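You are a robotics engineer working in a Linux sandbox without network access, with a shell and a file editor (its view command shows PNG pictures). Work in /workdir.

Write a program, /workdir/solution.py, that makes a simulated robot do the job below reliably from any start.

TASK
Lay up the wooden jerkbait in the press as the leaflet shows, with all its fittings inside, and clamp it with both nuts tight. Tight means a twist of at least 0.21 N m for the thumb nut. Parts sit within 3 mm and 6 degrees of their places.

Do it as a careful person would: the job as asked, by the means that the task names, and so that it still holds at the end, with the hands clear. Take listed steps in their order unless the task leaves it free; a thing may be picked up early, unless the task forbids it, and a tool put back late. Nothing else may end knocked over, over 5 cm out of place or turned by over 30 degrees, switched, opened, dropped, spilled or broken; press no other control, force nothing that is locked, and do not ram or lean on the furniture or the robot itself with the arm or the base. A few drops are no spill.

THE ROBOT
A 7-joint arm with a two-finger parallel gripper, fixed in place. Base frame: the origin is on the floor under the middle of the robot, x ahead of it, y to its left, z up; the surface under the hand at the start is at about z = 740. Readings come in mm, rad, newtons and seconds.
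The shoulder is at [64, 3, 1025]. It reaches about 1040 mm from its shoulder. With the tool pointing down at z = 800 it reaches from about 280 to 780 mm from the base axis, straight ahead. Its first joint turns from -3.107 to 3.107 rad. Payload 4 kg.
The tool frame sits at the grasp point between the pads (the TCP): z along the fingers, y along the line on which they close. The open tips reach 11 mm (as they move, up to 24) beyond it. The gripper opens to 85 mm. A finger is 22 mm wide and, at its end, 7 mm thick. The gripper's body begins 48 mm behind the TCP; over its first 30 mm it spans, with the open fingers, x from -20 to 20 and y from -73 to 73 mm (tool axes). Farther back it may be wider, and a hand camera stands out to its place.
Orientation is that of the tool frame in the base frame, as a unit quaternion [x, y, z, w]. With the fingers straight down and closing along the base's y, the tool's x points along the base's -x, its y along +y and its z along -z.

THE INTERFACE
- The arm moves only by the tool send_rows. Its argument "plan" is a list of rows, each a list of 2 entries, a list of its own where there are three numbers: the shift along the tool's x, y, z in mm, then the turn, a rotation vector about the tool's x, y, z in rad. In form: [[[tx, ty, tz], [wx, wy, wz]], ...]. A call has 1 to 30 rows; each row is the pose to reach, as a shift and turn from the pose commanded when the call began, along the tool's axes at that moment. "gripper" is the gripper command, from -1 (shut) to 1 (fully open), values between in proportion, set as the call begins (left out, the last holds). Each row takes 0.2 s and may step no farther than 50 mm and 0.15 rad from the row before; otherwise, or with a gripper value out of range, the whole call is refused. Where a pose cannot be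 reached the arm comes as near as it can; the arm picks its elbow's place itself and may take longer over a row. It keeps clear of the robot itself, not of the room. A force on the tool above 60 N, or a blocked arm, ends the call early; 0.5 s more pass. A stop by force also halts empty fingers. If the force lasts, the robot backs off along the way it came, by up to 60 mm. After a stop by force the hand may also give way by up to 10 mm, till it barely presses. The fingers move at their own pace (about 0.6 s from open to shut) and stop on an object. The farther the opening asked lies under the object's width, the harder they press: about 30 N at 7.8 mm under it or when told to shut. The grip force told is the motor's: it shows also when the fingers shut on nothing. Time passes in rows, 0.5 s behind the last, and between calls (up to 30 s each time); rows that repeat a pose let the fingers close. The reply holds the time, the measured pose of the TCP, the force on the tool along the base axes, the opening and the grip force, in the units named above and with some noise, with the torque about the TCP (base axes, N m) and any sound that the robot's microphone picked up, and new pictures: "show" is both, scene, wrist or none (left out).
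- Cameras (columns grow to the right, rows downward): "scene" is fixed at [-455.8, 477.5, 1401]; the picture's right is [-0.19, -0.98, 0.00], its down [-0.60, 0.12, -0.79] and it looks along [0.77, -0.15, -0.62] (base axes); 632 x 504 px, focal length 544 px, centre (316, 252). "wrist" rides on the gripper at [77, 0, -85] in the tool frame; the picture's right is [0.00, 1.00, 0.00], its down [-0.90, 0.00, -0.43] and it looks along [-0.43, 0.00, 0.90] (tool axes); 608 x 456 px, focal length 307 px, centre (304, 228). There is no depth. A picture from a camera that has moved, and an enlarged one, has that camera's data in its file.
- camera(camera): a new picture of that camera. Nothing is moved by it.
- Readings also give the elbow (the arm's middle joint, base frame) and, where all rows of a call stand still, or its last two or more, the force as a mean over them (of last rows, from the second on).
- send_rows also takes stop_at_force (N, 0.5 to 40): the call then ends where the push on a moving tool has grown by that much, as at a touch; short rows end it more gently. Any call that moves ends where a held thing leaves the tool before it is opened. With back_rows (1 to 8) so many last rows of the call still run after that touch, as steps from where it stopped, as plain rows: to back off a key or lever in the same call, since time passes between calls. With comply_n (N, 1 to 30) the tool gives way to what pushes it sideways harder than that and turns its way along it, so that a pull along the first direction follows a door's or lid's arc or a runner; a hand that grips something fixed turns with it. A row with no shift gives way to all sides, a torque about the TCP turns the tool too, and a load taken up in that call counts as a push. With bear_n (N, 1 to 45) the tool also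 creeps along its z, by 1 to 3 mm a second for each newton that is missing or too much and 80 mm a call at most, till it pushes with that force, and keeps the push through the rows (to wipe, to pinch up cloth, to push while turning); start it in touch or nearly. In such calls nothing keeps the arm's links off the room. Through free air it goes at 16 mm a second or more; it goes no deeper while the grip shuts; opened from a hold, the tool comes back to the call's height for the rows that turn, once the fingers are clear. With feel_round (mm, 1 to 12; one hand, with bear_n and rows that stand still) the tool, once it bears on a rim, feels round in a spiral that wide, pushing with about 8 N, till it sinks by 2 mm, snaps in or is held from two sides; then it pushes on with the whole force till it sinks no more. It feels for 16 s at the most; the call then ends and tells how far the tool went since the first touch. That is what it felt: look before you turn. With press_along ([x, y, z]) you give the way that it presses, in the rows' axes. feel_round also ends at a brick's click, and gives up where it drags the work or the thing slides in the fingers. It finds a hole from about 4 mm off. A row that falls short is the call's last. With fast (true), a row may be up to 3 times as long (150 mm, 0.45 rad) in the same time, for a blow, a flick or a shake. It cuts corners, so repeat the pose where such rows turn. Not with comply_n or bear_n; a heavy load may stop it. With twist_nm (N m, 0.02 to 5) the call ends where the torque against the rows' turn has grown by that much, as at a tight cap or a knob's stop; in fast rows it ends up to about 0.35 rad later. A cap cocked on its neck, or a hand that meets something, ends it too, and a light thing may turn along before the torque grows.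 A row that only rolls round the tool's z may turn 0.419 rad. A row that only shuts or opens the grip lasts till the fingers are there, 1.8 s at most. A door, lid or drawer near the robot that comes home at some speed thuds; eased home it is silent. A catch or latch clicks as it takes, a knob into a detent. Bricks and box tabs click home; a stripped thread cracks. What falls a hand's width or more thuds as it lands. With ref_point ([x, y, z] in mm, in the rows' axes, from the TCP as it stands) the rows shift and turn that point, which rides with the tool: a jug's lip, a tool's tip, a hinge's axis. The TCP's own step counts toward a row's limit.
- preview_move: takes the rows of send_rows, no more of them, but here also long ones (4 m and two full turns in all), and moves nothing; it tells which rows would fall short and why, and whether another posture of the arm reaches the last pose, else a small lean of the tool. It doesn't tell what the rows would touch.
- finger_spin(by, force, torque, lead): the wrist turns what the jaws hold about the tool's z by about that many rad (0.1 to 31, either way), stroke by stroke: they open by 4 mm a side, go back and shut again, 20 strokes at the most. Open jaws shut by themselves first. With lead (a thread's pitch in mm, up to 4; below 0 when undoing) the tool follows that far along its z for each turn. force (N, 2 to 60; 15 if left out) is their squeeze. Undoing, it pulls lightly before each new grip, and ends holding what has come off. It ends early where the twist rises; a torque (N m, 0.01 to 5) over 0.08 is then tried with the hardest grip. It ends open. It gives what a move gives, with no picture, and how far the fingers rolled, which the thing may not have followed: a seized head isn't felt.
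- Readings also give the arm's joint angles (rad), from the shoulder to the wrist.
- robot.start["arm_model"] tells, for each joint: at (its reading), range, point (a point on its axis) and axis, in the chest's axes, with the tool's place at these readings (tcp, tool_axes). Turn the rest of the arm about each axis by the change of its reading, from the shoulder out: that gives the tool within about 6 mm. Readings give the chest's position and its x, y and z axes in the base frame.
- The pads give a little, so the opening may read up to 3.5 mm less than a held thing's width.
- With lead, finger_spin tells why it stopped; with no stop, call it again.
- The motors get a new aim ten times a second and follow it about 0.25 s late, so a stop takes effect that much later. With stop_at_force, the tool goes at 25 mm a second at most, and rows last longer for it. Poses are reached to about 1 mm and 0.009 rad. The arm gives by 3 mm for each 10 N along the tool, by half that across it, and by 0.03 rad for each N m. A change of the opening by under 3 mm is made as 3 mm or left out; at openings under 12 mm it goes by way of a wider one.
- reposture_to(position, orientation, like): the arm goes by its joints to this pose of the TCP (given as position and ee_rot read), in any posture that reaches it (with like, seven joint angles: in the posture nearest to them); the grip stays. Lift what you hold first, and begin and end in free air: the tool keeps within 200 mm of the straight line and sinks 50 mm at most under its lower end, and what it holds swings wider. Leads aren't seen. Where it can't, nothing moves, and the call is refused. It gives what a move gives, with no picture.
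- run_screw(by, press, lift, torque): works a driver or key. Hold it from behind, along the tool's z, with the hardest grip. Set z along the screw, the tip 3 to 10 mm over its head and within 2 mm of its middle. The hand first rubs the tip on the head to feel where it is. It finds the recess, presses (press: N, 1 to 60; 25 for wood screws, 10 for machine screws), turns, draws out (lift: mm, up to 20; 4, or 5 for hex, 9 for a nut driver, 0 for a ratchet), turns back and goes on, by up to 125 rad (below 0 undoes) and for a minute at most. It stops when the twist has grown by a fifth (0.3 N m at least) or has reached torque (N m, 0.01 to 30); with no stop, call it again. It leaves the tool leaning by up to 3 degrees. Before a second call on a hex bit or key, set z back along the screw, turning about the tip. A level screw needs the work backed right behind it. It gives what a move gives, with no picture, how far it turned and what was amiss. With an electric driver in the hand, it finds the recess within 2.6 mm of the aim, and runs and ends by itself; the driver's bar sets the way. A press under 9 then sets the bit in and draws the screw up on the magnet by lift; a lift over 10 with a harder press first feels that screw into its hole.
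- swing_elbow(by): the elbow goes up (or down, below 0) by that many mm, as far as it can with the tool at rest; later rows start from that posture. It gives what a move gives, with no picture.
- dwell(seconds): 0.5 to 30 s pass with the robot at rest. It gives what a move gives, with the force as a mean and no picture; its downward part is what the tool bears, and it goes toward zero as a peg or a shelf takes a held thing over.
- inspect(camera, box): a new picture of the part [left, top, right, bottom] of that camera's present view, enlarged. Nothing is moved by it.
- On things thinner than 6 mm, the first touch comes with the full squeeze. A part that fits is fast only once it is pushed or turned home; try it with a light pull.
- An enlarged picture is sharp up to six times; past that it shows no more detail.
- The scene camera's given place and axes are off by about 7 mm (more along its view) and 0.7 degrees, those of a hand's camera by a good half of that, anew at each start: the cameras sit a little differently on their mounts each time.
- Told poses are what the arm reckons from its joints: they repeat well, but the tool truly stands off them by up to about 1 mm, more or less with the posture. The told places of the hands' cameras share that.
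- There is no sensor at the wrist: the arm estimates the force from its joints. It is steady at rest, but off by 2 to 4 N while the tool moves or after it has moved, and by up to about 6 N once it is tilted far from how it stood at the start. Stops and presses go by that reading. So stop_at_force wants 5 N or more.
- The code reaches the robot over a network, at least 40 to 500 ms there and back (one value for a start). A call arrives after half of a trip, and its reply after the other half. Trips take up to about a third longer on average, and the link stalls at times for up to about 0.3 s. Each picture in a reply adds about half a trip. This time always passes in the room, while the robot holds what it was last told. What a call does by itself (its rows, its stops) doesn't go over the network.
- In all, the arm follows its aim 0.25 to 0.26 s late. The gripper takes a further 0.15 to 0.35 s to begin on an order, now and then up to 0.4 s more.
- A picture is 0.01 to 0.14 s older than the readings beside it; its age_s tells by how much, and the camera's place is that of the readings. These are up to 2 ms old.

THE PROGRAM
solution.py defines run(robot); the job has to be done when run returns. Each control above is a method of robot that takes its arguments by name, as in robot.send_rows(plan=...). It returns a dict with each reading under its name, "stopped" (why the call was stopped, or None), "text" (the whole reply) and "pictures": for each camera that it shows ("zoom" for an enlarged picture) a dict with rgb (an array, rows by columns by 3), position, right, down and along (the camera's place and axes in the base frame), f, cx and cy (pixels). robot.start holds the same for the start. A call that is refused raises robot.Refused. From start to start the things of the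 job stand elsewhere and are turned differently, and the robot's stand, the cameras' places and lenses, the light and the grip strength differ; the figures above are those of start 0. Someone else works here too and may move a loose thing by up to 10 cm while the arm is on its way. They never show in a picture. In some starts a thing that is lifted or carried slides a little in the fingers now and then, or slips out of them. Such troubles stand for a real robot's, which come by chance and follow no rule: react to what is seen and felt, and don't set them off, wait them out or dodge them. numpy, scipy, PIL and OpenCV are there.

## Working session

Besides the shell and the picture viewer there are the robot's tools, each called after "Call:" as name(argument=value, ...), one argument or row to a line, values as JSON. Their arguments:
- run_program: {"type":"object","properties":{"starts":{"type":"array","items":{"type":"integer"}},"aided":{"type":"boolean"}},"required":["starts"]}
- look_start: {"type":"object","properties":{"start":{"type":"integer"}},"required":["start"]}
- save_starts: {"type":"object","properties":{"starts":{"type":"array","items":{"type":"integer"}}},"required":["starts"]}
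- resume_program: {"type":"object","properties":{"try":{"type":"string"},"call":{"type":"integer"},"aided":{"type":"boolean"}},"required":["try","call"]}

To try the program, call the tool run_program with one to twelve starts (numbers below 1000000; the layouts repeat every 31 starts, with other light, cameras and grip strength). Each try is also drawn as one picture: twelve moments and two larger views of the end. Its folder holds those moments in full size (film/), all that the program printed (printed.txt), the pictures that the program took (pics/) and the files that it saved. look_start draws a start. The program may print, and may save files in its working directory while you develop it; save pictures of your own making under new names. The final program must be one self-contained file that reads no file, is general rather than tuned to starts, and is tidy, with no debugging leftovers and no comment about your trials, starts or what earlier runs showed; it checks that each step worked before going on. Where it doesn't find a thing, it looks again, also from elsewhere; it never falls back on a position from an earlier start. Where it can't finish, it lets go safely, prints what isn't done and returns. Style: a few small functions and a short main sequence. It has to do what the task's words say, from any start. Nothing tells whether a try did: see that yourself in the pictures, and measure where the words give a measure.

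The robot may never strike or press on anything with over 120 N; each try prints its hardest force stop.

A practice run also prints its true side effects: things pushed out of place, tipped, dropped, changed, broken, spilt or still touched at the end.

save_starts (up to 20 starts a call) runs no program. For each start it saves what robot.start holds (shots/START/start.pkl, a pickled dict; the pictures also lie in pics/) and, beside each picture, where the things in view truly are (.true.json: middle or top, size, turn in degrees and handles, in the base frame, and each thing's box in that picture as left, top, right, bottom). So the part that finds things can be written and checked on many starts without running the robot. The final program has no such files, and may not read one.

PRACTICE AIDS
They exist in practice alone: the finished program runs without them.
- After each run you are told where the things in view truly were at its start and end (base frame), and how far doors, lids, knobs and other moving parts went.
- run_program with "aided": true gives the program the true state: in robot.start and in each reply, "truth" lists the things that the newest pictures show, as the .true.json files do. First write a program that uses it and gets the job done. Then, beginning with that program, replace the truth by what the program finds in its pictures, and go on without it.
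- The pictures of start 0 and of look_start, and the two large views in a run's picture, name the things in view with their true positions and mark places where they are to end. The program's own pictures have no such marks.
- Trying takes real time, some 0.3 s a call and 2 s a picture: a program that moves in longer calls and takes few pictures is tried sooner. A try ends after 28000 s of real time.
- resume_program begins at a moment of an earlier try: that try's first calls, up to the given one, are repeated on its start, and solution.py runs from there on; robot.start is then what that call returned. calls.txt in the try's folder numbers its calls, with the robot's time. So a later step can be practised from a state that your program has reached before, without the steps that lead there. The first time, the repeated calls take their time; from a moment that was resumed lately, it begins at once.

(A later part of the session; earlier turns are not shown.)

```bash
cd /workdir && wc -l src/*.py && cat src/a_base.py src/b_shapes.py
```

```text
   92 src/a_base.py
   99 src/b_shapes.py
  209 src/c_vision.py
  177 src/d_arm.py
  268 src/e_parts.py
  400 src/f_job.py
   12 src/z_main.py
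 1257 total
"""Lay up the wooden jerkbait in its press and clamp it with both thumb nuts.

Every part is found by fitting a model of its edges to pictures from the wrist
camera. Poses are 4 x 4 matrices; lengths are in mm, angles in rad.
"""
import contextlib
import itertools

import cv2
import numpy as np
from numpy.linalg import inv, norm
from scipy import fft
from scipy.interpolate import PchipInterpolator
from scipy.spatial.transform import Rotation

TABLE = 740.0
SHOULDER = np.array([60.0, 0.0, 1025.0])
UP = np.array([0.0, 0.0, 1.0])


class Trouble(Exception):
    """A step did not work out."""


# ---------------------------------------------------------------- geometry

def pose(shift=(0, 0, 0), turn=(0, 0, 0)):
    T = np.eye(4)
    T[:3, :3] = cv2.Rodrigues(np.array(turn, float))[0]
    T[:3, 3] = shift
    return T


def at(x=0.0, y=0.0, z=0.0, yaw=0.0):
    return pose((x, y, z), (0, 0, yaw))


def pitched(angle):
    return pose(turn=(0, angle, 0))


def rolled(angle):
    return pose(turn=(angle, 0, 0))


def turn_of(T):
    return Rotation.from_matrix(T[:3, :3]).as_rotvec()


def apply(T, points):
    return np.asarray(points, float) @ T[:3, :3].T + T[:3, 3]


def unit(v):
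    return v / np.maximum(norm(v, axis=-1, keepdims=True), 1e-9)


def wrap(angle):
    return (angle + np.pi) % (2 * np.pi) - np.pi


def azimuth(p):
    return np.arctan2(p[1] - SHOULDER[1], p[0] - SHOULDER[0])


def radius(p):
    return norm(p[:2] - SHOULDER[:2])


def tilt(T):
    return np.arccos(np.clip(abs(T[2, 2]), 0, 1))


def alike(A, B):
    return norm(A[:3, 3] - B[:3, 3]) < 12 and norm(turn_of(inv(A) @ B)) < 0.4


DOWN = rolled(np.pi)


def to_polar(T):
    """A tool pose as azimuth, radius, height, heading against the azimuth, and lean."""
    q = Rotation.from_matrix((T @ DOWN)[:3, :3]).as_quat()
    heading, p = 2 * np.arctan2(q[2], q[3]), T[:3, 3]
    lean = turn_of(at(yaw=-azimuth(p)) @ T @ DOWN @ at(yaw=-heading) @ at(yaw=azimuth(p)))
    return np.array([azimuth(p), radius(p), p[2], wrap(heading - azimuth(p)), lean[0], lean[1]])


def from_polar(az, r, z, heading=0.0, lean_x=0.0, lean_y=0.0):
    return at(*SHOULDER[:2], 0, az) @ pose((r, 0, z), (lean_x, lean_y, 0)) @ at(yaw=heading) @ DOWN


# ---------------------------------------------------------------- the parts' shapes
# Edges are rows of: point, direction, the normals of the two faces that meet
# there, and whether it is a crease (else it shows only as a silhouette).

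def edge_rows(start, end, normal_a, normal_b, crease):
    columns = np.broadcast_arrays((start + end) / 2, unit(end - start), normal_a, normal_b)
    return np.column_stack([*columns, np.full(len(start), float(crease))])


def polygon(corners, step=5.0, closed=True):
    corners = np.array(corners, float)
    pairs = zip(corners, np.roll(corners, -1, 0) if closed else corners[1:])
    points = [np.linspace(a, b, max(1, round(norm(b - a) / step)), endpoint=False) for a, b in pairs]
    return np.vstack(points + [corners[:1] if closed else corners[-1:]])


def circle(r, x=0.0, y=0.0, count=24):
    angles = np.linspace(0, 2 * np.pi, count + 1)
    return (x, y) + r / np.cos(np.pi / count) ** 0.8 * np.c_[np.cos(angles), np.sin(angles)]


def rectangle(length, width, step=6.0):
    return polygon(np.array([(-1, -1), (1, -1), (1, 1), (-1, 1)]) * (length / 2, width / 2), step)


def fish(xs, widths, grow=0.0):
    """A lure outline, head towards -x."""
    x = np.linspace(xs[0], xs[-1], 41)
    w = PchipInterpolator(xs, widths)(x) + grow
    x[[0, -1]] += (-grow, grow)
    return np.vstack([np.c_[x, -w], [(x[-1], 0)], np.c_[x, w][::-1], [(x[0], 0), (x[0], -w[0])]])


def raised(outline, z):
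    return np.c_[outline, np.full(len(outline), float(z))]


def marks(outline, z, facing=UP):
    """A line on a flat face."""
    ring = raised(outline, z)
    return edge_rows(ring[:-1], ring[1:], facing, facing, True)


def loft(*levels, upright=0, skip=()):
    """The edges of a convex body through (outline, z) levels, from the bottom up."""
    rings = [raised(*level) for level in levels]
    bands = [unit(np.cross(np.diff(a, axis=0), b[1:] + b[:-1] - a[1:] - a[:-1])) for a, b in zip(rings, rings[1:])]
    faces = [-UP] + bands + [UP]
    rows = [edge_rows(ring[:-1], ring[1:], faces[i], faces[i + 1], True)
            for i, ring in enumerate(rings) if i not in skip]
    for a, b, band in zip(rings, rings[1:], bands):
        if upright and b[0, 2] - a[0, 2] > 3:
            cuts = [a[:-1] + (b - a)[:-1] * t for t in np.linspace(0.05, 0.95, upright + 1)]
            rows += [edge_rows(c, d, np.roll(band, 1, 0), band, False) for c, d in zip(cuts, cuts[1:])]
    return np.vstack(rows)


def rod(*levels, x=0.0, y=0.0, **options):
    return loft(*[(circle(r, x, y), z) for r, z in levels], **options)


def peg_edges(r):
    return rod((r - 1.2, -10), (r, -8.8), (r, 8.8), (r - 1.2, 10), upright=10)


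LURE_X = [-100, -91, -82, -72, -60, -45, -20, 0, 10, 20, 30, 60, 75, 90, 100]
LURE_W = [4.6, 12.2, 16.9, 20.4, 23.4, 26, 26.9, 26.75, 26.3, 25.2, 23.6, 18, 14.3, 10, 6.9]
FLANK_X = [-96, -88, -82, -72, -60, -45, -20, 0, 10, 20, 30, 60, 75, 90, 96]
FLANK_W = [3.4, 9.5, 12.6, 16.3, 19.3, 21.9, 22.6, 22.7, 22.3, 21.2, 19.6, 13.9, 10.2, 5.9, 4.1]
OUTLINE, FLANK = fish(LURE_X, LURE_W), fish(FLANK_X, FLANK_W)
HOLES = [(-46, -12.5, 6.2), (-12, -13.5, 7.4), (13, -12.5, 5.1), (-8, 13.5, 6.2), (-52, 12, 4.3), (40, 11, 4.3)]
DROPS = [(-29, -26.5), (34, -23)]
STUDS = (-135.0, 135.0)

PLATE_EDGES = np.vstack([marks(rectangle(310, 90, 10), -17), marks(rectangle(230, 72), -11)]
                        + [rod((4, 33), (4, 40), (3, 41), x=x, upright=6, skip=[0, 1]) for x in STUDS])
FRAME_EDGES = np.vstack([PLATE_EDGES] + [rod((8, -17), (8, 17), x=x, upright=6, skip=[0]) for x in STUDS])
PRESS_EDGES = np.vstack([FRAME_EDGES, marks(fish(LURE_X, LURE_W, 0.8), -11)])
GROOVED_EDGES = np.vstack(
    [marks(OUTLINE, 0)] + [marks(circle(r, x, y), 0) for x, y, r in HOLES]
    + [marks(polygon([(-97, y), (97, y)], 8, False), 0) for y in (-2, 2)]
    + [marks(polygon([(x + dx, -3), (x + dx, y)], 5, False), 0) for x, y in DROPS for dx in (-2, 2)])
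PLAIN_EDGES = np.vstack(
    [loft((OUTLINE, 0), (OUTLINE, 11), (FLANK, 17)), marks(circle(5, -75, 3.4), 17), marks(circle(1.8, -75, 3.4, 12), 17)])
EYELET_EDGES = np.vstack([marks(circle(r, x, y, 12), 0.8) for r in (3.6, 5.6)
                          for x, y in [(-107.6, 0), (107.6, 0)] + [(x, -34.6) for x, _ in DROPS]])
HARNESS_EDGES = np.vstack(
    [EYELET_EDGES] + [marks(polygon([(-102, side), (102, side)], 5, False), 0.8) for side in (-1, 1)]
    + [marks(polygon([(x + side, -2), (x + side, -29)], 4, False), 0.8) for x, _ in DROPS for side in (-1, 1)])
BAR_EDGES = np.vstack(
    [loft((rectangle(300, 28), 0), (rectangle(300, 28), 16))] + [marks(circle(5.25, x), 16) for x in STUDS])
NUT_EDGES = np.vstack(
    [rod((15.3, 5), (15.3, 15.7), (14, 17), upright=4), marks(circle(5.1), 17), marks(circle(8.5), 0, -UP)])
LEAFLET_FOOT = marks(polygon([(-210, 0), (210, 0)], 6, False), 0)
LEAFLET_EDGES = np.vstack([LEAFLET_FOOT] + [edge_rows(side[:-1], side[1:], UP, UP, True) for side in
                                            [np.linspace((x, 0, 0), (x, 141, 265), 40) for x in (-210, 210)]])
LEAFLET_SHEET = np.vstack([np.linspace((x, 0, 0), (x, 141, 265), 20) for x in range(-210, 211, 15)])
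```

```bash
cd /workdir && cat src/c_vision.py src/d_arm.py
```

```text
# ---------------------------------------------------------------- seeing

MOUNT = pose((77, 0, -85)) @ pitched(-np.radians(25.45)) @ at(yaw=np.pi / 2)


def tip_depth(width):
    """How far the finger tips reach beyond the TCP at this opening."""
    return np.sqrt(57.15 ** 2 - (width / 2 - 5.83) ** 2) - 33.1


def hand_boxes(width):
    """The hand as boxes (low corner, high corner) in the tool frame, on the side of +y."""
    y, tip = width / 2, tip_depth(width)
    return np.array([[(-11, y, tip - 12), (11, y + 6.6, tip)],
                     [(-11, y, tip - 38), (11, y + 13, tip - 12)],
                     [(-19, max(y - 4, 0), tip - 54), (19, y + 19, tip - 41)],
                     [(-19, max(y - 16, 0), -48), (19, y + 35, tip - 52)],
                     [(-20, 0, -78), (20, 73, -48)],
                     [(-48, 0, -310), (48, 48, -78)],
                     [(45, 0, -120), (102, 48, -72)]])


def corners(box):
    return np.array(list(itertools.product(*box.T)))


def edge_field(image, blur=0.7):
    """Colour gradients as complex numbers with the angle doubled, and their noise level."""
    smooth = cv2.GaussianBlur(np.sqrt(image.astype(np.float32) + 4), (0, 0), blur)
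    gradient = cv2.Sobel(smooth, -1, 1, 0) + 1j * cv2.Sobel(smooth, -1, 0, 1)
    field = (gradient.astype(np.complex64) ** 2).sum(2)
    return field, max(6 * float(np.median(abs(field[::3, ::3]))), 0.1)


def blurred(field, sigma):
    return cv2.GaussianBlur(field.real, (0, 0), sigma) + 1j * cv2.GaussianBlur(field.imag, (0, 0), sigma)


def sample(image, uv):
    """Bilinear look-up at pixel places given as complex numbers."""
    uv = np.atleast_2d(uv)
    return cv2.remap(image, uv.real.astype(np.float32), uv.imag.astype(np.float32), cv2.INTER_LINEAR)


class View:
    """One picture with its camera pose, its edges and the part of it that nothing hides."""

    def __init__(self, picture, camera):
        self.rgb, self.f = picture["rgb"], picture["f"]
        self.centre = complex(picture["cx"] - 0.5, picture["cy"] - 0.5)
        self.camera, self.inverse = camera, inv(camera)
        field, self.noise = edge_field(self.rgb)
        self.field = np.dstack([field.real, field.imag])
        self.free = np.zeros(field.shape, np.uint8)
        self.free[2:-2, 2:-2] = 1

    def project(self, points):
        p = apply(self.inverse, points)
        return self.centre + self.f * (p[..., 0] + 1j * p[..., 1]) / np.maximum(p[..., 2], 10)

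    def hull(self, points):
        uv = self.project(points)
        return cv2.convexHull(np.c_[uv.real, uv.imag].round().astype(np.int32))

    def hide(self, points):
        outline = self.hull(points)
        cv2.fillConvexPoly(self.free, outline, 0)
        cv2.polylines(self.free, [outline], True, 0, 5)

    def contour(self, edges, T):
        """The edge points that show: place in the part, pixel, normal, and its change with the place."""
        to_camera = self.inverse @ T
        sight = inv(to_camera)[:3, 3] - edges[:, :3]
        front_a, front_b = (sight * edges[:, 6:9]).sum(1) > 0, (sight * edges[:, 9:12]).sum(1) > 0
        edges = edges[np.where(edges[:, 12] > 0, front_a | front_b, front_a ^ front_b)]
        uv = self.project(apply(T, edges[:, :3]))
        shown = sample(self.free, uv)[0] > 0 if len(uv) else []
        edges, uv = edges[shown], uv[shown]
        normal = 1j * (self.project(apply(T, edges[:, :3] + 0.1 * edges[:, 3:6])) - uv)
        normal /= abs(normal) + 1e-12
        ray = (uv - self.centre) / self.f
        slope = np.c_[normal.real, normal.imag, -(normal * ray.conj()).real]
        slope *= self.f / np.maximum(apply(to_camera, edges[:, :3])[:, 2:], 10)
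        return edges[:, :3], uv, normal, slope @ to_camera[:3, :3]

    def nearest_edges(self, uv, normal, sigma):
        """For each point, how far along its normal a matching edge lies, and how sure that is."""
        steps = np.arange(-np.ceil(2.5 * sigma) - 1, np.ceil(2.5 * sigma) + 1.5, 0.5 if sigma < 3 else 1.0)
        line = uv[:, None] + normal[:, None] * steps
        field = sample(self.field, line).view(np.complex64)[..., 0]
        power = np.maximum(2 * (field * normal[:, None].conj() ** 2).real - abs(field), 0) * sample(self.free, line)
        height = np.sqrt(power)
        before, here, after = height[:, :-2], height[:, 1:-1], height[:, 2:]
        peak = (here > before) & (here >= after)
        shift = 0.5 * (before - after) / np.minimum(before - 2 * here + after, -1e-9)
        offset = steps[1:-1] + np.where(peak, shift, 0) * (steps[1] - steps[0])
        weight = peak * here ** 2 / (here ** 2 + self.noise) * np.exp(-0.5 * (offset / sigma) ** 2)
        pull = weight * here ** 0.5
        return (pull * offset).sum(1) / (pull.sum(1) + 1e-9), weight.max(1)

    def shows(self, points):
        return sample(self.free, self.project(points)).any()

    def colour(self, points):
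        """The median colour within the outline of these points."""
        mask = cv2.fillConvexPoly(np.zeros_like(self.free), self.hull(points), 1) & self.free
        return np.median(self.rgb[mask > 0], axis=0) + 3.0 if mask.sum() > 8 else None


def matches(views, edges, T, tolerance):
    """Per view: the model's visible points, their slopes, normals, edge offsets, weights and the tolerance in px."""
    for view in views:
        points, uv, normal, slope = view.contour(getattr(view, "edges", edges), T)
        if len(points) >= 4:
            sigma = np.hypot(tolerance * np.median(norm(slope, axis=1)), 0.6)
            yield (points, slope, normal, *view.nearest_edges(uv, normal, sigma), sigma)


def support(views, edges, T, tolerance=0.3):
    """How well the pictures bear out the model (0 to 1); edges of every direction have to be there."""
    found, total = np.zeros((2, 3))
    for _, _, normal, _, weight, _ in matches(views, edges, T, tolerance):
        sector = (abs(np.angle(normal ** 2 * (normal ** 2).sum().conj())) * 0.95).astype(int)
        found += np.bincount(sector, weight, 3)
        total += np.bincount(sector, minlength=3)
    if not total.any():
        return 0.0
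    return np.exp(np.average(np.log(found / (total + 5) + 0.05), weights=np.sqrt(total))) - 0.05


def fit(views, edges, guess, slack, coarse=3.0, fine=0.25):
    """Move the model onto the pictures' edges; slack is how far each of its six freedoms may be off."""
    prior = np.diag(1 / np.array(slack, float) ** 2)
    T, moved = guess, np.zeros(6)
    for tolerance in np.geomspace(coarse, fine, 7).repeat(2):
        stiffness, pull = prior.copy(), -prior @ moved
        for points, slope, _, offset, weight, sigma in matches(views, edges, T, tolerance):
            rows = np.c_[slope, np.cross(points, slope)]
            weighted = rows.T * weight / (3 * sigma ** 2)
            stiffness += weighted @ rows
            pull += weighted @ offset
        step = np.linalg.solve(stiffness, pull)
        T, moved = T @ pose(step[:3], step[3:]), moved + step
    return T


def plan_view(views, centre, size, cell, z):
    """The edges of all views, laid on the level plane at height z."""
    steps = (np.arange(size) - size // 2) * cell
    grid = np.dstack([*np.meshgrid(centre[0] + steps, centre[1] + steps), np.full((size, size), z)])
    total, count = np.zeros((size, size), np.complex64), np.zeros((size, size), np.float32)
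    for view in views:
        x, y, w, h = 8 * np.array(cv2.boundingRect(sample(view.free, view.project(grid[::8, ::8]))))
        if w and h:
            patch = np.s_[max(y - 8, 0):y + h, max(x - 8, 0):x + w]
            uv = view.project(grid[patch])
            seen = cv2.erode(sample(view.free, uv), np.ones((3, 3), np.uint8))
            pixels = cell * view.f / (view.camera[2, 3] - z)
            field, _ = edge_field(sample(cv2.GaussianBlur(view.rgb, (0, 0), 0.4 * pixels), uv), 0.5)
            total[patch] += seen * field / (cv2.GaussianBlur(abs(field), (0, 0), 1.5) + 2 * view.noise)
            count[patch] += seen
    return blurred(total / (count + 0.5), 0.8)


class Area:
    """A square piece of the table as some views show it, to be searched for parts."""

    def __init__(self, views, centre, reach, cell):
        self.views, self.centre, self.cell = views, centre[:2], cell
        self.size, self.spectra = fft.next_fast_len(int(2 * reach / cell)), {}

    def match(self, z, places, normals):
        kernel = np.zeros_like(self.spectra[z])
        np.add.at(kernel, (places.imag.round().astype(int), places.real.round().astype(int)), normals ** 2 / len(places))
        return np.maximum(fft.ifft2(self.spectra[z] * fft.fft2(kernel).conj()).real, 0)

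    def candidates(self, edges, rest, yaws, count):
        """The poses at which the plan of a part that rests like this matches best."""
        points, facing = apply(rest, edges[:, :3]), edges[:, 6:12].reshape(-1, 2, 3) @ rest[2, :3] > 1e-3
        shown = np.where(edges[:, 12] > 0, facing.any(1), facing[:, 0] ^ facing[:, 1])
        z = 4 * round(np.median(points[shown, 2]) / 4)
        if z not in self.spectra:
            self.spectra[z] = fft.fft2(plan_view(self.views, self.centre, self.size, self.cell, z))
        place = (points[shown] @ (1, 1j, 0)) / self.cell
        normal = 1j * (edges[shown, 3:6] @ rest[:3, :3].T @ (1, 1j, 0))
        lengthwise = (normal ** 2 * (normal ** 2).sum().conj()).real > 0.7 * abs((normal ** 2).sum())
        best, best_yaw = np.zeros((2, self.size, self.size), np.float32)
        for yaw in yaws:
            turn = np.exp(1j * yaw)
            score = np.prod([self.match(z, place[group] * turn, normal[group] * turn)
                             for group in (lengthwise, ~lengthwise) if group.any()], axis=0)
            best_yaw[score > best] = yaw
            best = np.maximum(best, score)
        rows, columns = np.nonzero((best > 0) & (best == cv2.dilate(best, np.ones((7, 7), np.uint8))))
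        places = self.centre + (np.c_[columns, rows] - self.size // 2) * self.cell
        return [at(*places[k], 0, best_yaw[rows[k], columns[k]]) @ rest
                for k in np.argsort(-best[rows, columns])[:count]]


def finger_edges(width):
    """The edges of both finger pads that the wrist camera sees."""
    y, tip = width / 2 + 0.08, tip_depth(width)
    lines = [((11, y + 6.55, tip - 12), (11, y + 6.55, tip - 6)), ((11, y + 1.54, tip - 35), (11, y + 1.54, tip - 7)),
             ((11, y + 2.2, tip - 37.56), (11, y + 6.2, tip - 37.56)), ((-11, y, tip - 25), (-11, y, tip - 7)),
             ((10.23, y + 1, tip - 2.34), (10.23, y + 6, tip - 2.34)), ((6, y, tip), (-6, y, tip))]
    runs = [np.linspace(a, b, 11) * (1, side, 1) for a, b in lines for side in (-1, 1)]
    return np.vstack([edge_rows(run[:-1], run[1:], -UP, -UP, True) for run in runs])


# ---------------------------------------------------------------- the arm

HOVER = 75.0
SPAN = (270.0, 727.0)   # from the shoulder to the wrist


def wrist_of(T):
    return T[:3, 3] - 309.5 * T[:3, 2] - SHOULDER


def reachable(T):
    """Whether the arm, elbow up, gets to this tool pose with some room in its joints."""
    wrist = wrist_of(T)
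    span = norm(wrist)
    if not SPAN[0] < span < SPAN[1] or abs(to_polar(T)[3]) > 2.85:
        return False
    out = (420.8 ** 2 - 314.3 ** 2 + span ** 2) / (2 * span)
    elbow = out * unit(wrist) + np.sqrt(420.8 ** 2 - out ** 2) * unit(UP - unit(wrist) * wrist[2] / span)
    return unit(wrist - elbow) @ T[:3, 2] > np.cos(1.98)


def within_reach(T):
    """The pose shifted level until the arm spans it."""
    wrist = wrist_of(T)
    level = np.sqrt(np.clip(norm(wrist), *SPAN) ** 2 - wrist[2] ** 2)
    return at(*(level * unit(wrist[:2]) - wrist[:2])) @ T


def path(start, goal, step=45.0):
    """Poses from start to goal on an arc round the robot, turning the way that the wrist allows."""
    a, b = to_polar(start), to_polar(goal)
    b[0] = a[0] + wrap(b[0] - a[0])
    count = 1
    while True:
        poses = np.array([within_reach(from_polar(*p)) for p in np.linspace(a, b, count + 1)])
        longest = max(max(norm(T[:3, 3]) / step, norm(turn_of(T)) / 0.135) for T in inv(poses[:-1]) @ poses[1:])
        if longest <= 1 and abs(b[3] - a[3]) < count:
            return list(poses[1:])
        count = max(int(count * longest), count + 1)


def above(tool, x=0.0, y=0.0):
    """The pose from which the tool looks at its target and sets off for it."""
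    return at(z=HOVER * (1 + tool[2, 2])) @ tool @ at(x, y, -HOVER)


class Arm:
    """Moves the tool and takes pictures; keeps track of the pose last commanded."""

    SCATTER = np.diag([0.3, 0.3, 0.3, 0.003, 0.003, 0.003]) ** 2

    def __init__(self, robot):
        self.robot, self.mount = robot, MOUNT
        self.lens = robot.start["pictures"]["wrist"]
        self.read(robot.start)
        self.forget_aim()

    def read(self, reply):
        self.reply, self.width = reply, max(reply["grip_width"], 0.0)
        self.tool = pose(reply["position"], Rotation.from_quat(reply["ee_rot"]).as_rotvec())

    def forget_aim(self):
        self.aim, self.doubt = self.tool.copy(), 100 * self.SCATTER

    def update_aim(self, aim, in_free_air):
        """The tool lands scattered round the commanded pose: a Kalman filter finds that pose again."""
        carry = np.eye(6)
        carry[:3, 3:] = np.cross(np.eye(3), aim[:3, 3] - self.aim[:3, 3]).T
        self.aim, self.doubt = aim, carry @ self.doubt @ carry.T + 0.01 * self.SCATTER
        error = np.r_[self.tool[:3, 3] - aim[:3, 3], turn_of(self.tool @ inv(aim))]
        if in_free_air and (norm(error[:3]) > 3 or norm(error[3:]) > 0.03):
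            self.forget_aim()
        elif in_free_air:
            gain = self.doubt @ inv(self.doubt + self.SCATTER)
            fix = gain @ error
            self.aim = pose(aim[:3, 3] + fix[:3], turn_of(pose(turn=fix[3:]) @ aim))
            self.doubt -= gain @ self.doubt

    def follow(self, poses, **options):
        """Go through the poses; True if the force or twist limit that was asked for ended the move."""
        for first in range(0, max(len(poses) - 1, 1), 24):
            leg = poses[first:first + 25]
            plan = [[T[:3, 3].tolist(), turn_of(T).tolist()] for T in inv(self.aim) @ leg]
            try:
                self.read(self.robot.send_rows(plan=plan, **options))
            except self.robot.Refused as refusal:
                raise Trouble(f"a move was refused: {refusal}") from None
            stop, miss = self.reply["stopped"], inv(leg[-1]) @ self.tool
            if stop or norm(miss[:3, 3]) > 12 or norm(turn_of(miss)) > 0.1:
                self.forget_aim()
                if stop and "asked" in stop:
                    return True
                raise Trouble(stop or "the arm fell short")
            self.update_aim(leg[-1], norm(plan[-1][0]) > 3 and not set(options) - {"gripper"})
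        return False

    def move(self, *goals, step=45.0, **options):
        poses = [self.aim]
        for goal in goals:
            poses += path(poses[-1], goal, step)
        return self.follow(poses[1:] + poses[-1:], **options)

    def feel_to(self, goal, force, step=1.5):
        """Go gently to the pose; returns how far short of it the tool ends."""
        self.move(goal, step=step, stop_at_force=force)
        short = (goal[:3, 3] - self.tool[:3, 3]) @ unit(goal[:3, 2] - UP)
        log("  feel", self.reply["stopped"] and "stop", "short", round(short, 2), self.reply["force"])
        return short

    def grip(self, width):
        self.follow([self.aim], gripper=float(np.clip(width / 42.5 - 1, -1, 1)))
        return self.width

    def picture(self, box=None):
        if box is None:
            picture = self.robot.camera(camera="wrist")["pictures"]["wrist"]
        else:
            picture = self.robot.inspect(camera="wrist", box=[int(b) for b in box])["pictures"]["zoom"]
        axes = np.column_stack([picture[name] for name in ("right", "down", "along")])
        self.tool[:3, :3] = Rotation.from_matrix(axes @ MOUNT[:3, :3].T).as_matrix()
        return picture

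    def box_round(self, points):
        """The part of the wrist picture that holds these points."""
        p = apply(inv(self.tool @ self.mount), points)
        uv = self.lens["f"] * p[:, :2] / np.maximum(p[:, 2:], 10) + (self.lens["cx"], self.lens["cy"])
        full = np.array(self.lens["rgb"].shape[1::-1])
        size = full * np.clip((np.ptp(uv, axis=0) / full).max(), 0.2, 1)
        low = np.clip((uv.min(0) + uv.max(0) - size) / 2, 0, full - size)
        return np.r_[low, low + size].round()

    def look(self, box=None):
        view = View(self.picture(box), self.tool @ self.mount)
        for block, side in itertools.product(hand_boxes(self.width)[:5], (1, -1)):
            view.hide(apply(self.tool, corners(block) * (1, side, 1)))
        return view

    def look_in_tiles(self):
        height, width = self.lens["rgb"].shape[:2]
        return [self.look((x, y, x + width // 2, y + height // 2)) for x in (0, width // 2) for y in (0, height // 2)]

    def unwind(self):
        """Take up the plain posture: elbow up, tool down, camera outwards."""
        az, r, z = to_polar(self.tool)[:3]
        for goal in (from_polar(az, 430, max(z, 1020), heading) for heading in (0, 1.0, 2.0)):
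            try:
                self.read(self.robot.reposture_to(
                    position=goal[:3, 3].tolist(), orientation=Rotation.from_matrix(goal[:3, :3]).as_quat().tolist(),
                    like=[az, 0.3, 0, 1.5, 0, 1.3, to_polar(goal)[3]]))
                return self.forget_aim()
            except self.robot.Refused:
                pass

    def keep_posture(self):
        """Unwind if the elbow has swung out or the wrist has flipped, which would leave the joints no room."""
        _, _, upper_arm, _, forearm, wrist, _ = self.reply["joint angles"]
        if abs(upper_arm) > 1.0 or abs(forearm) > 1.4 or wrist < 0 or not reachable(self.aim):
            self.unwind()

    def calibrate(self):
        """Find how the wrist camera sits on its mount from where it sees the finger pads."""
        views = []
        for width in (42, 64, 85):
            edges = finger_edges(self.grip(width))
            for side in (-1, 1):
                points = edges[edges[:, 1] * side > 0, :3]
                box = self.box_round(apply(self.tool, np.vstack([points - 6, points + 6])))
                views.append(View(self.picture(box), MOUNT))
                views[-1].edges = edges
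        guesses = sorted((at(*shift) for shift in itertools.product(range(-8, 9, 2), repeat=3)),
                         key=lambda T: -support(views, None, T, 1.0))
        fits = [fit(views, None, T, (5, 5, 5, 0.01, 0.01, 0.01), 1.5, 0.05) for T in guesses[:6]]
        best = max(fits, key=lambda T: support(views, None, T, 0.15))
        self.mount = inv(best) @ MOUNT
        log("calibration", support(views, None, best, 0.15), best[:3, 3], turn_of(best) * 1000)
```

```bash
cd /workdir && cat src/e_parts.py
```

```text
# ---------------------------------------------------------------- the parts

def turns(count, span=2 * np.pi):
    return np.arange(count) * span / count


class Part:
    """A thing on the table: its shape, how it may rest, how to hold it and where it belongs."""

    symmetric = False                           # about its own z axis
    cell = 2.0                                  # the grain of the search for it
    least = 0.45                                # the least score that counts as seeing it
    slack = (8, 8, 5, 0.05, 0.08, 0.1)          # how far a guess of its pose may be off
    slide = (2, 0.3, 2, 0.005, 0.002, 0.005)    # how far it may be off between the fingers
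    tint = None                                 # log of red over green
    release = -0.5                              # how far above its seat the hand brings it
    leeway = 0.0                                # how far short of a grasp the ground may stop the fingers

    def __init__(self, name, edges, heights, width=0.0, holds=(), floor=0.0, host=None, seat=at(), entry=0.0, deck=0.0):
        self.name, self.edges, self.points = name, edges, edges[:, :3]
        self.rests = [(at(z=TABLE + z), turns(180)) for z in heights]
        self.width = width                      # between the fingers
        self.holds = holds                      # points to aim the fingers at
        self.floor = floor                      # how low on it the finger tips may go
        self.host, self.seat = host, seat
        self.entry = entry                      # how far above its seat it starts to go in
        self.deck = deck                        # how low on the host the finger tips may go
        self.landmarks = host and host.edges    # the host's edges that guide it in
        self.showing = edges                    # its own edges that tell whether it is in
        self.pose, self.last_seen, self.placed = None, None, False
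        self.misses, self.bad_grasps = [], []

    def lose(self, near):
        self.pose, self.last_seen = None, near

    def doubt(self):
        self.misses.append(self.pose[:3, 3])
        self.lose(self.pose[:3, 3])

    def equal_poses(self):
        return [self.pose]

    def seats(self):
        return [self.seat]

    def squeezed(self, grasp):
        return grasp

    def handicap(self, grasp):
        """What speaks against this grasp itself."""
        return 0.01 * norm(grasp[:2, 3] - self.holds[0][:2])

    def approaches(self, T):
        """Turns of the tool against the part, which lies at T."""
        return [at(yaw=yaw) @ DOWN @ pitched(a) for yaw in (0, np.pi) for a in np.arange(-0.3, 0.8, 0.15)]

    def grasp(self, T, hold, turn):
        """The tool pose in the part's frame that is as deep as the floor allows."""
        grasp = at(*hold) @ turn @ at(z=-tip_depth(self.width))
        return grasp @ at(z=(self.floor - lowest_finger(grasp, self.width)) / grasp[2, 2])

    def tool_at(self, seat, grasp, height=None):
        """The tool pose with the part at this height over its seat, by default where it is let go."""
        if height is None:
            height = max(self.deck + 0.5 - lowest_finger(seat @ grasp, self.width), self.release)
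        return self.host.pose @ at(z=height) @ seat @ grasp

    def nearest_seat(self):
        return min((self.host.pose @ seat for seat in self.seats()), key=lambda T: norm(T - self.pose))

    def offset(self):
        """How far its farthest point is from where it belongs."""
        T = inv(self.host.pose) @ self.pose
        points = [(0, 0, -10), (0, 0, 10)] if self.symmetric else self.points
        return min(norm(apply(T, points) - apply(seat, points), axis=1).max() for seat in self.seats())

    def sits(self):
        return self.offset() < max(2.5, self.entry / 5)


class Harness(Part):
    slide = (2, 0.3, 0.7, 0.1, 0.002, 0.005)
    leeway = 3.0

    def squeezed(self, grasp):
        """The squeeze rolls the wire until it lies square to the pads."""
        return rolled(-np.arctan(grasp[2, 1] / grasp[1, 1])) @ grasp

    def approaches(self, T):
        return [at(yaw=yaw) @ DOWN @ rolled(a) @ pitched(b)
                for yaw in (0, np.pi) for a in np.arange(-0.6, 0.61, 0.1) for b in (0, 0.15)]

    def grasp(self, T, hold, turn):
        return at(*hold) @ turn @ at(z=-self.floor - tip_depth(self.width))


class Bar(Part):
    def seats(self):
        return [self.seat, self.seat @ at(yaw=np.pi)]

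    def handicap(self, grasp):
        """With neither hole in the camera's view, a slide along the bar would go unseen."""
        holes = apply(inv(grasp @ MOUNT), [(x, 0, 16) for x in STUDS])
        return 0.01 * abs(grasp[0, 3]) + 3 * (not any(-0.72 * z < y < 0 for _, y, z in holes))


class Round(Part):
    """A part that is the same all round, and may have fallen over."""

    symmetric, cell = True, 1.0
    slack = (4, 4, 4, 0.15, 0.15, 0.001)
    slide = (0.7, 0.3, 1.5, 0.005, 0.08, 0.001)

    def seats(self):
        return [self.seat @ at(yaw=yaw) for yaw in turns(24)]

    def approaches(self, T):
        if T[2, 2] > 0.97:
            return [at(yaw=yaw) @ DOWN @ pitched(a) for yaw in turns(24) for a in (0, 0.12, 0.25, 0.4)]
        uphill = np.arctan2(T[2, 1], T[2, 0])
        return [at(yaw=uphill + yaw) @ DOWN @ pitched(a) for yaw in (0, np.pi) for a in np.arange(-0.8, 1.25, 0.1)]

    def grasp(self, T, hold, turn):
        """A part that has fallen is taken with the fingers' corners, just above what it lies on."""
        if T[2, 2] > 0.97:
            return super().grasp(T, hold, turn)
        grasp = at(*hold) @ turn @ at(-3 * turn[2, 0], 0, 8 - tip_depth(self.width))
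        ground = apply(T, self.points)[:, 2].min() + 0.7
        return grasp @ at(z=-max((self.points[:, 2].min() + 3.5 - lowest_finger(grasp, self.width)) / -grasp[2, 2],
                                 (ground - lowest_finger(T @ grasp, self.width)) / max(-(T @ grasp)[2, 2], 0.1), 0))


class Peg(Round):
    def __init__(self, name, r, tint, host, hole):
        super().__init__(name, peg_edges(r), (), 2 * r, [(0, 0, 5)], 0, host, at(*hole[:2], 2), 8)
        self.tint, self.showing = tint, self.edges[self.points[:, 2] > 0]
        self.rests = ([(at(z=TABLE + z + 10), [0]) for z in (0, 9, 15, 26)]
                      + [(at(z=TABLE + z + r) @ pitched(np.pi / 2), turns(12, np.pi)) for z in (0, 9, 18, 32)]
                      + [(at(z=TABLE + z + 9) @ pitched(0.9), turns(16)) for z in (0, 9)])

    def equal_poses(self):
        return [self.pose, self.pose @ DOWN]


class Nut(Round):
    release = 7.0

    def __init__(self, name, host, x):
        super().__init__(name, NUT_EDGES, (), 30.6, [(0, 0, 11)], 4.5, host, at(x, 0, 33), 8, 33)
        self.tint, self.landmarks = 0.03, PLATE_EDGES
        self.rests = ([(at(z=TABLE + z), [0]) for z in (0, 9, 15, 68)]
                      + [(at(z=TABLE + z + 14) @ pitched(a) @ at(z=-9), turns(16)) for z in (0, 9) for a in (0.5, 1, 1.57)])

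    def on_stud(self):
        T = inv(self.host.pose @ self.seat) @ self.pose
        return norm(T[:2, 3]) < 3 and T[2, 3] < self.entry + 1 and T[2, 2] > 0.99


def bill_of_parts():
    """The press, and the parts in the order of the leaflet."""
    press = Part("press", PRESS_EDGES, [32])
    press.least = 0.3
    grooved = Part("grooved half", GROOVED_EDGES, [22], 53.6, [(x, 0, -3) for x in (-10, -25, 0)], -9.5, press, at(), 6, -11)
    harness = Harness("wire harness", HARNESS_EDGES, [22, 6], 2, [(x, 0, 0) for x in (2, -46, 50)], -3.5, grooved, at(z=-2), 4)
    harness.showing = EYELET_EDGES
    pegs = [Peg(name, hole[2] - gap, tint, grooved, hole) for (name, gap, tint), hole in zip(
        [("medium weight", 0.4, 0.08), ("large weight", 0.4, 0.08), ("small weight", 0.4, 0.1),
         ("rattle", 0.4, 1.2), ("head dowel", 0.3, 0.52), ("tail dowel", 0.3, 0.52)], HOLES)]
    plain = Part("plain half", PLAIN_EDGES, [6], 53.6, [(x, 0, 9) for x in (-5, 3, -22)], 2.5, grooved, at(), 12)
    bar = Bar("clamp bar", BAR_EDGES, [12], 28, [(x, 0, 11) for x in (62, -62, 75, -75, 45, -45)], 3, press, at(z=17), 24, 17)
    bar.landmarks = FRAME_EDGES
    nuts = [Nut(f"{end} nut", press, x) for end, x in zip(("head", "tail"), STUDS)]
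    return press, [grooved, harness, *pegs, plain, bar, *nuts]


def likeness(part, views, T, tolerance=0.3, edges=None):
    """How much the pictures look like this part at this pose."""
    edges = part.edges if edges is None else edges
    score = support(views, edges, T, tolerance)
    if part.tint is not None and score > 0.25:
        core = apply(T, (edges[:, :3] + edges[:, :3].mean(0)) / 2)
        colours = [colour for colour in (view.colour(core) for view in views) if colour is not None]
        red, green, _ = np.median(colours, axis=0) if colours else (1, 1, 1)
        score -= max(abs(np.log(red / green) - part.tint) - 0.1 - 0.15 * part.tint, 0)
    return score


def levelled(T):
    return pose(T[:3, 3], turn_of(pose(turn=np.cross(T[:3, 2], UP)) @ T))


def refine(part, views, guess, edges=None):
    """The best score and pose near the guess; the part lies level unless the pictures say otherwise."""
    edges = part.edges if edges is None else edges
    fits = [(0.0, fit(views, edges, guess, part.slack, coarse)) for coarse in (1.0, 2.5 * part.cell)]
    level = np.array(part.slack) * (1, 1, 1, 0.02, 0.02, 1)
    fits += [(0.04, fit(views, edges, levelled(T), level, 1.0)) for _, T in fits if T[2, 2] > 0.99]
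    scored = [(likeness(part, views, T, edges=edges), bonus, T) for bonus, T in fits]
    score, _, T = max(scored, key=lambda entry: entry[0] + entry[1])
    return score, T


def sightings(part, area, vacant, effort):
    """Fitted poses of the part at vacant places of the area, each with its score."""
    guesses = [(T, [view for view in area.views if view.shows(apply(T, part.points[::7]))])
               for rest, yaws in part.rests for T in area.candidates(part.edges, rest, yaws, 20 * effort) if vacant(part, T)]
    guesses.sort(key=lambda guess: -likeness(part, guess[1], guess[0], part.cell))
    tried = []
    for T, views in guesses:
        if len(tried) < (12 if part.symmetric else 6) * effort and sum(norm(T[:2, 3] - p) < 8 for p in tried) < 2 + effort:
            tried.append(T[:2, 3])
            T = fit(views, part.edges, T, part.slack, 2 * part.cell)
            score = likeness(part, views, T, 0.25 * part.cell) * (1 if len(views) > 1 else 0.7)
            yield score - 0.1 * sum(norm(T[:2, 3] - miss[:2]) < 8 for miss in part.misses), T


def regauge(part, view, tool, grasp):
    """The grasp as this view shows it; it takes clear evidence to believe that the part has slid or swung."""
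    spin = at(yaw=np.arctan2(grasp[1, 1], grasp[0, 1]) - np.pi / 2) if part.symmetric else at()
    pinch = at(z=tip_depth(part.width) - 6)
    rest, wide = inv(grasp @ pinch) @ spin, np.array(part.slide) + (6, 0, 3, 0, 0, 0)
    options = ([(0.15, at(), part.slide)] + [(0.07, at(x, 0, z), wide) for x in (-5, 5) for z in (0, 4)]
               + [(0.0, pitched(a), wide + (0, 0, 0, 0, 0.15, 0)) for a in (-0.4, -0.2, 0, 0.2, 0.4)])
    fits = [(bonus, fit([view], part.edges, tool @ pinch @ change @ rest, slack, 2.0)) for bonus, change, slack in options]
    bonus, T = max(fits, key=lambda pair: pair[0] + support([view], part.edges, pair[1]))
    log("  in hand", bonus, round(support([view], part.edges, T), 2), "moved", (inv(tool) @ T)[:3, 3] - inv(grasp)[:3, 3], turn_of(inv(tool) @ T @ inv(spin) @ grasp) * 1000)
    return spin @ inv(T) @ tool


def clearance(tool, width, obstacles):
    """How far the hand stays from the nearest of these points."""
    points = apply(inv(tool), obstacles[norm(obstacles - tool[:3, 3], axis=1) < 330])
    points[:, 1] = abs(points[:, 1])
    boxes = hand_boxes(width)
    boxes[:2, 0, 1] = 0
    outside = np.maximum(boxes[:, :1] - points, points - boxes[:, 1:])
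    return (norm(np.maximum(outside, 0), axis=2) + np.minimum(outside.max(2), 0)).min(initial=99)


def lowest_finger(tool, width):
    """The height of the lowest point of the finger tips, whose corners are rounded by 5 mm."""
    centres = [(x, y, tip_depth(width) - 5) for x in (-6, 6) for y in (-width / 2 - 5, width / 2 + 5)]
    return apply(tool, centres)[:, 2].min() - 5


def lowest_body(tool):
    return min(apply(tool, corners(box) * (1, side, 1))[:, 2].min() for box in hand_boxes(40)[3:] for side in (1, -1))


def grasps(part, T):
    """The tool poses in the part's frame that have it well between the pads."""
    for hold, turn in itertools.product(part.holds, part.approaches(T)):
        grasp = part.grasp(T, hold, turn)
        if (T @ grasp)[2, 2] < -0.4 and apply(inv(grasp), hold)[2] < tip_depth(part.width) - 0.5:
            yield grasp


def awkwardness(tool, width, obstacles):
    """What speaks against working at this tool pose; infinite if it can't be done."""
    if not (reachable(tool) and reachable(at(z=25) @ tool)) or lowest_body(tool) < TABLE + 22:
        return np.inf
    gap, heading = clearance(tool, width, obstacles), abs(to_polar(tool)[3])
    if gap < 0.3:
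        return np.inf
    return (3 * tilt(tool) + 2 * tilt(tool) ** 2 + 0.1 * heading + 2 * max(heading - 2.2, 0) + 6 / (gap + 1)
            + 0.025 * max(norm(wrist_of(tool)) - 700, 0))
```

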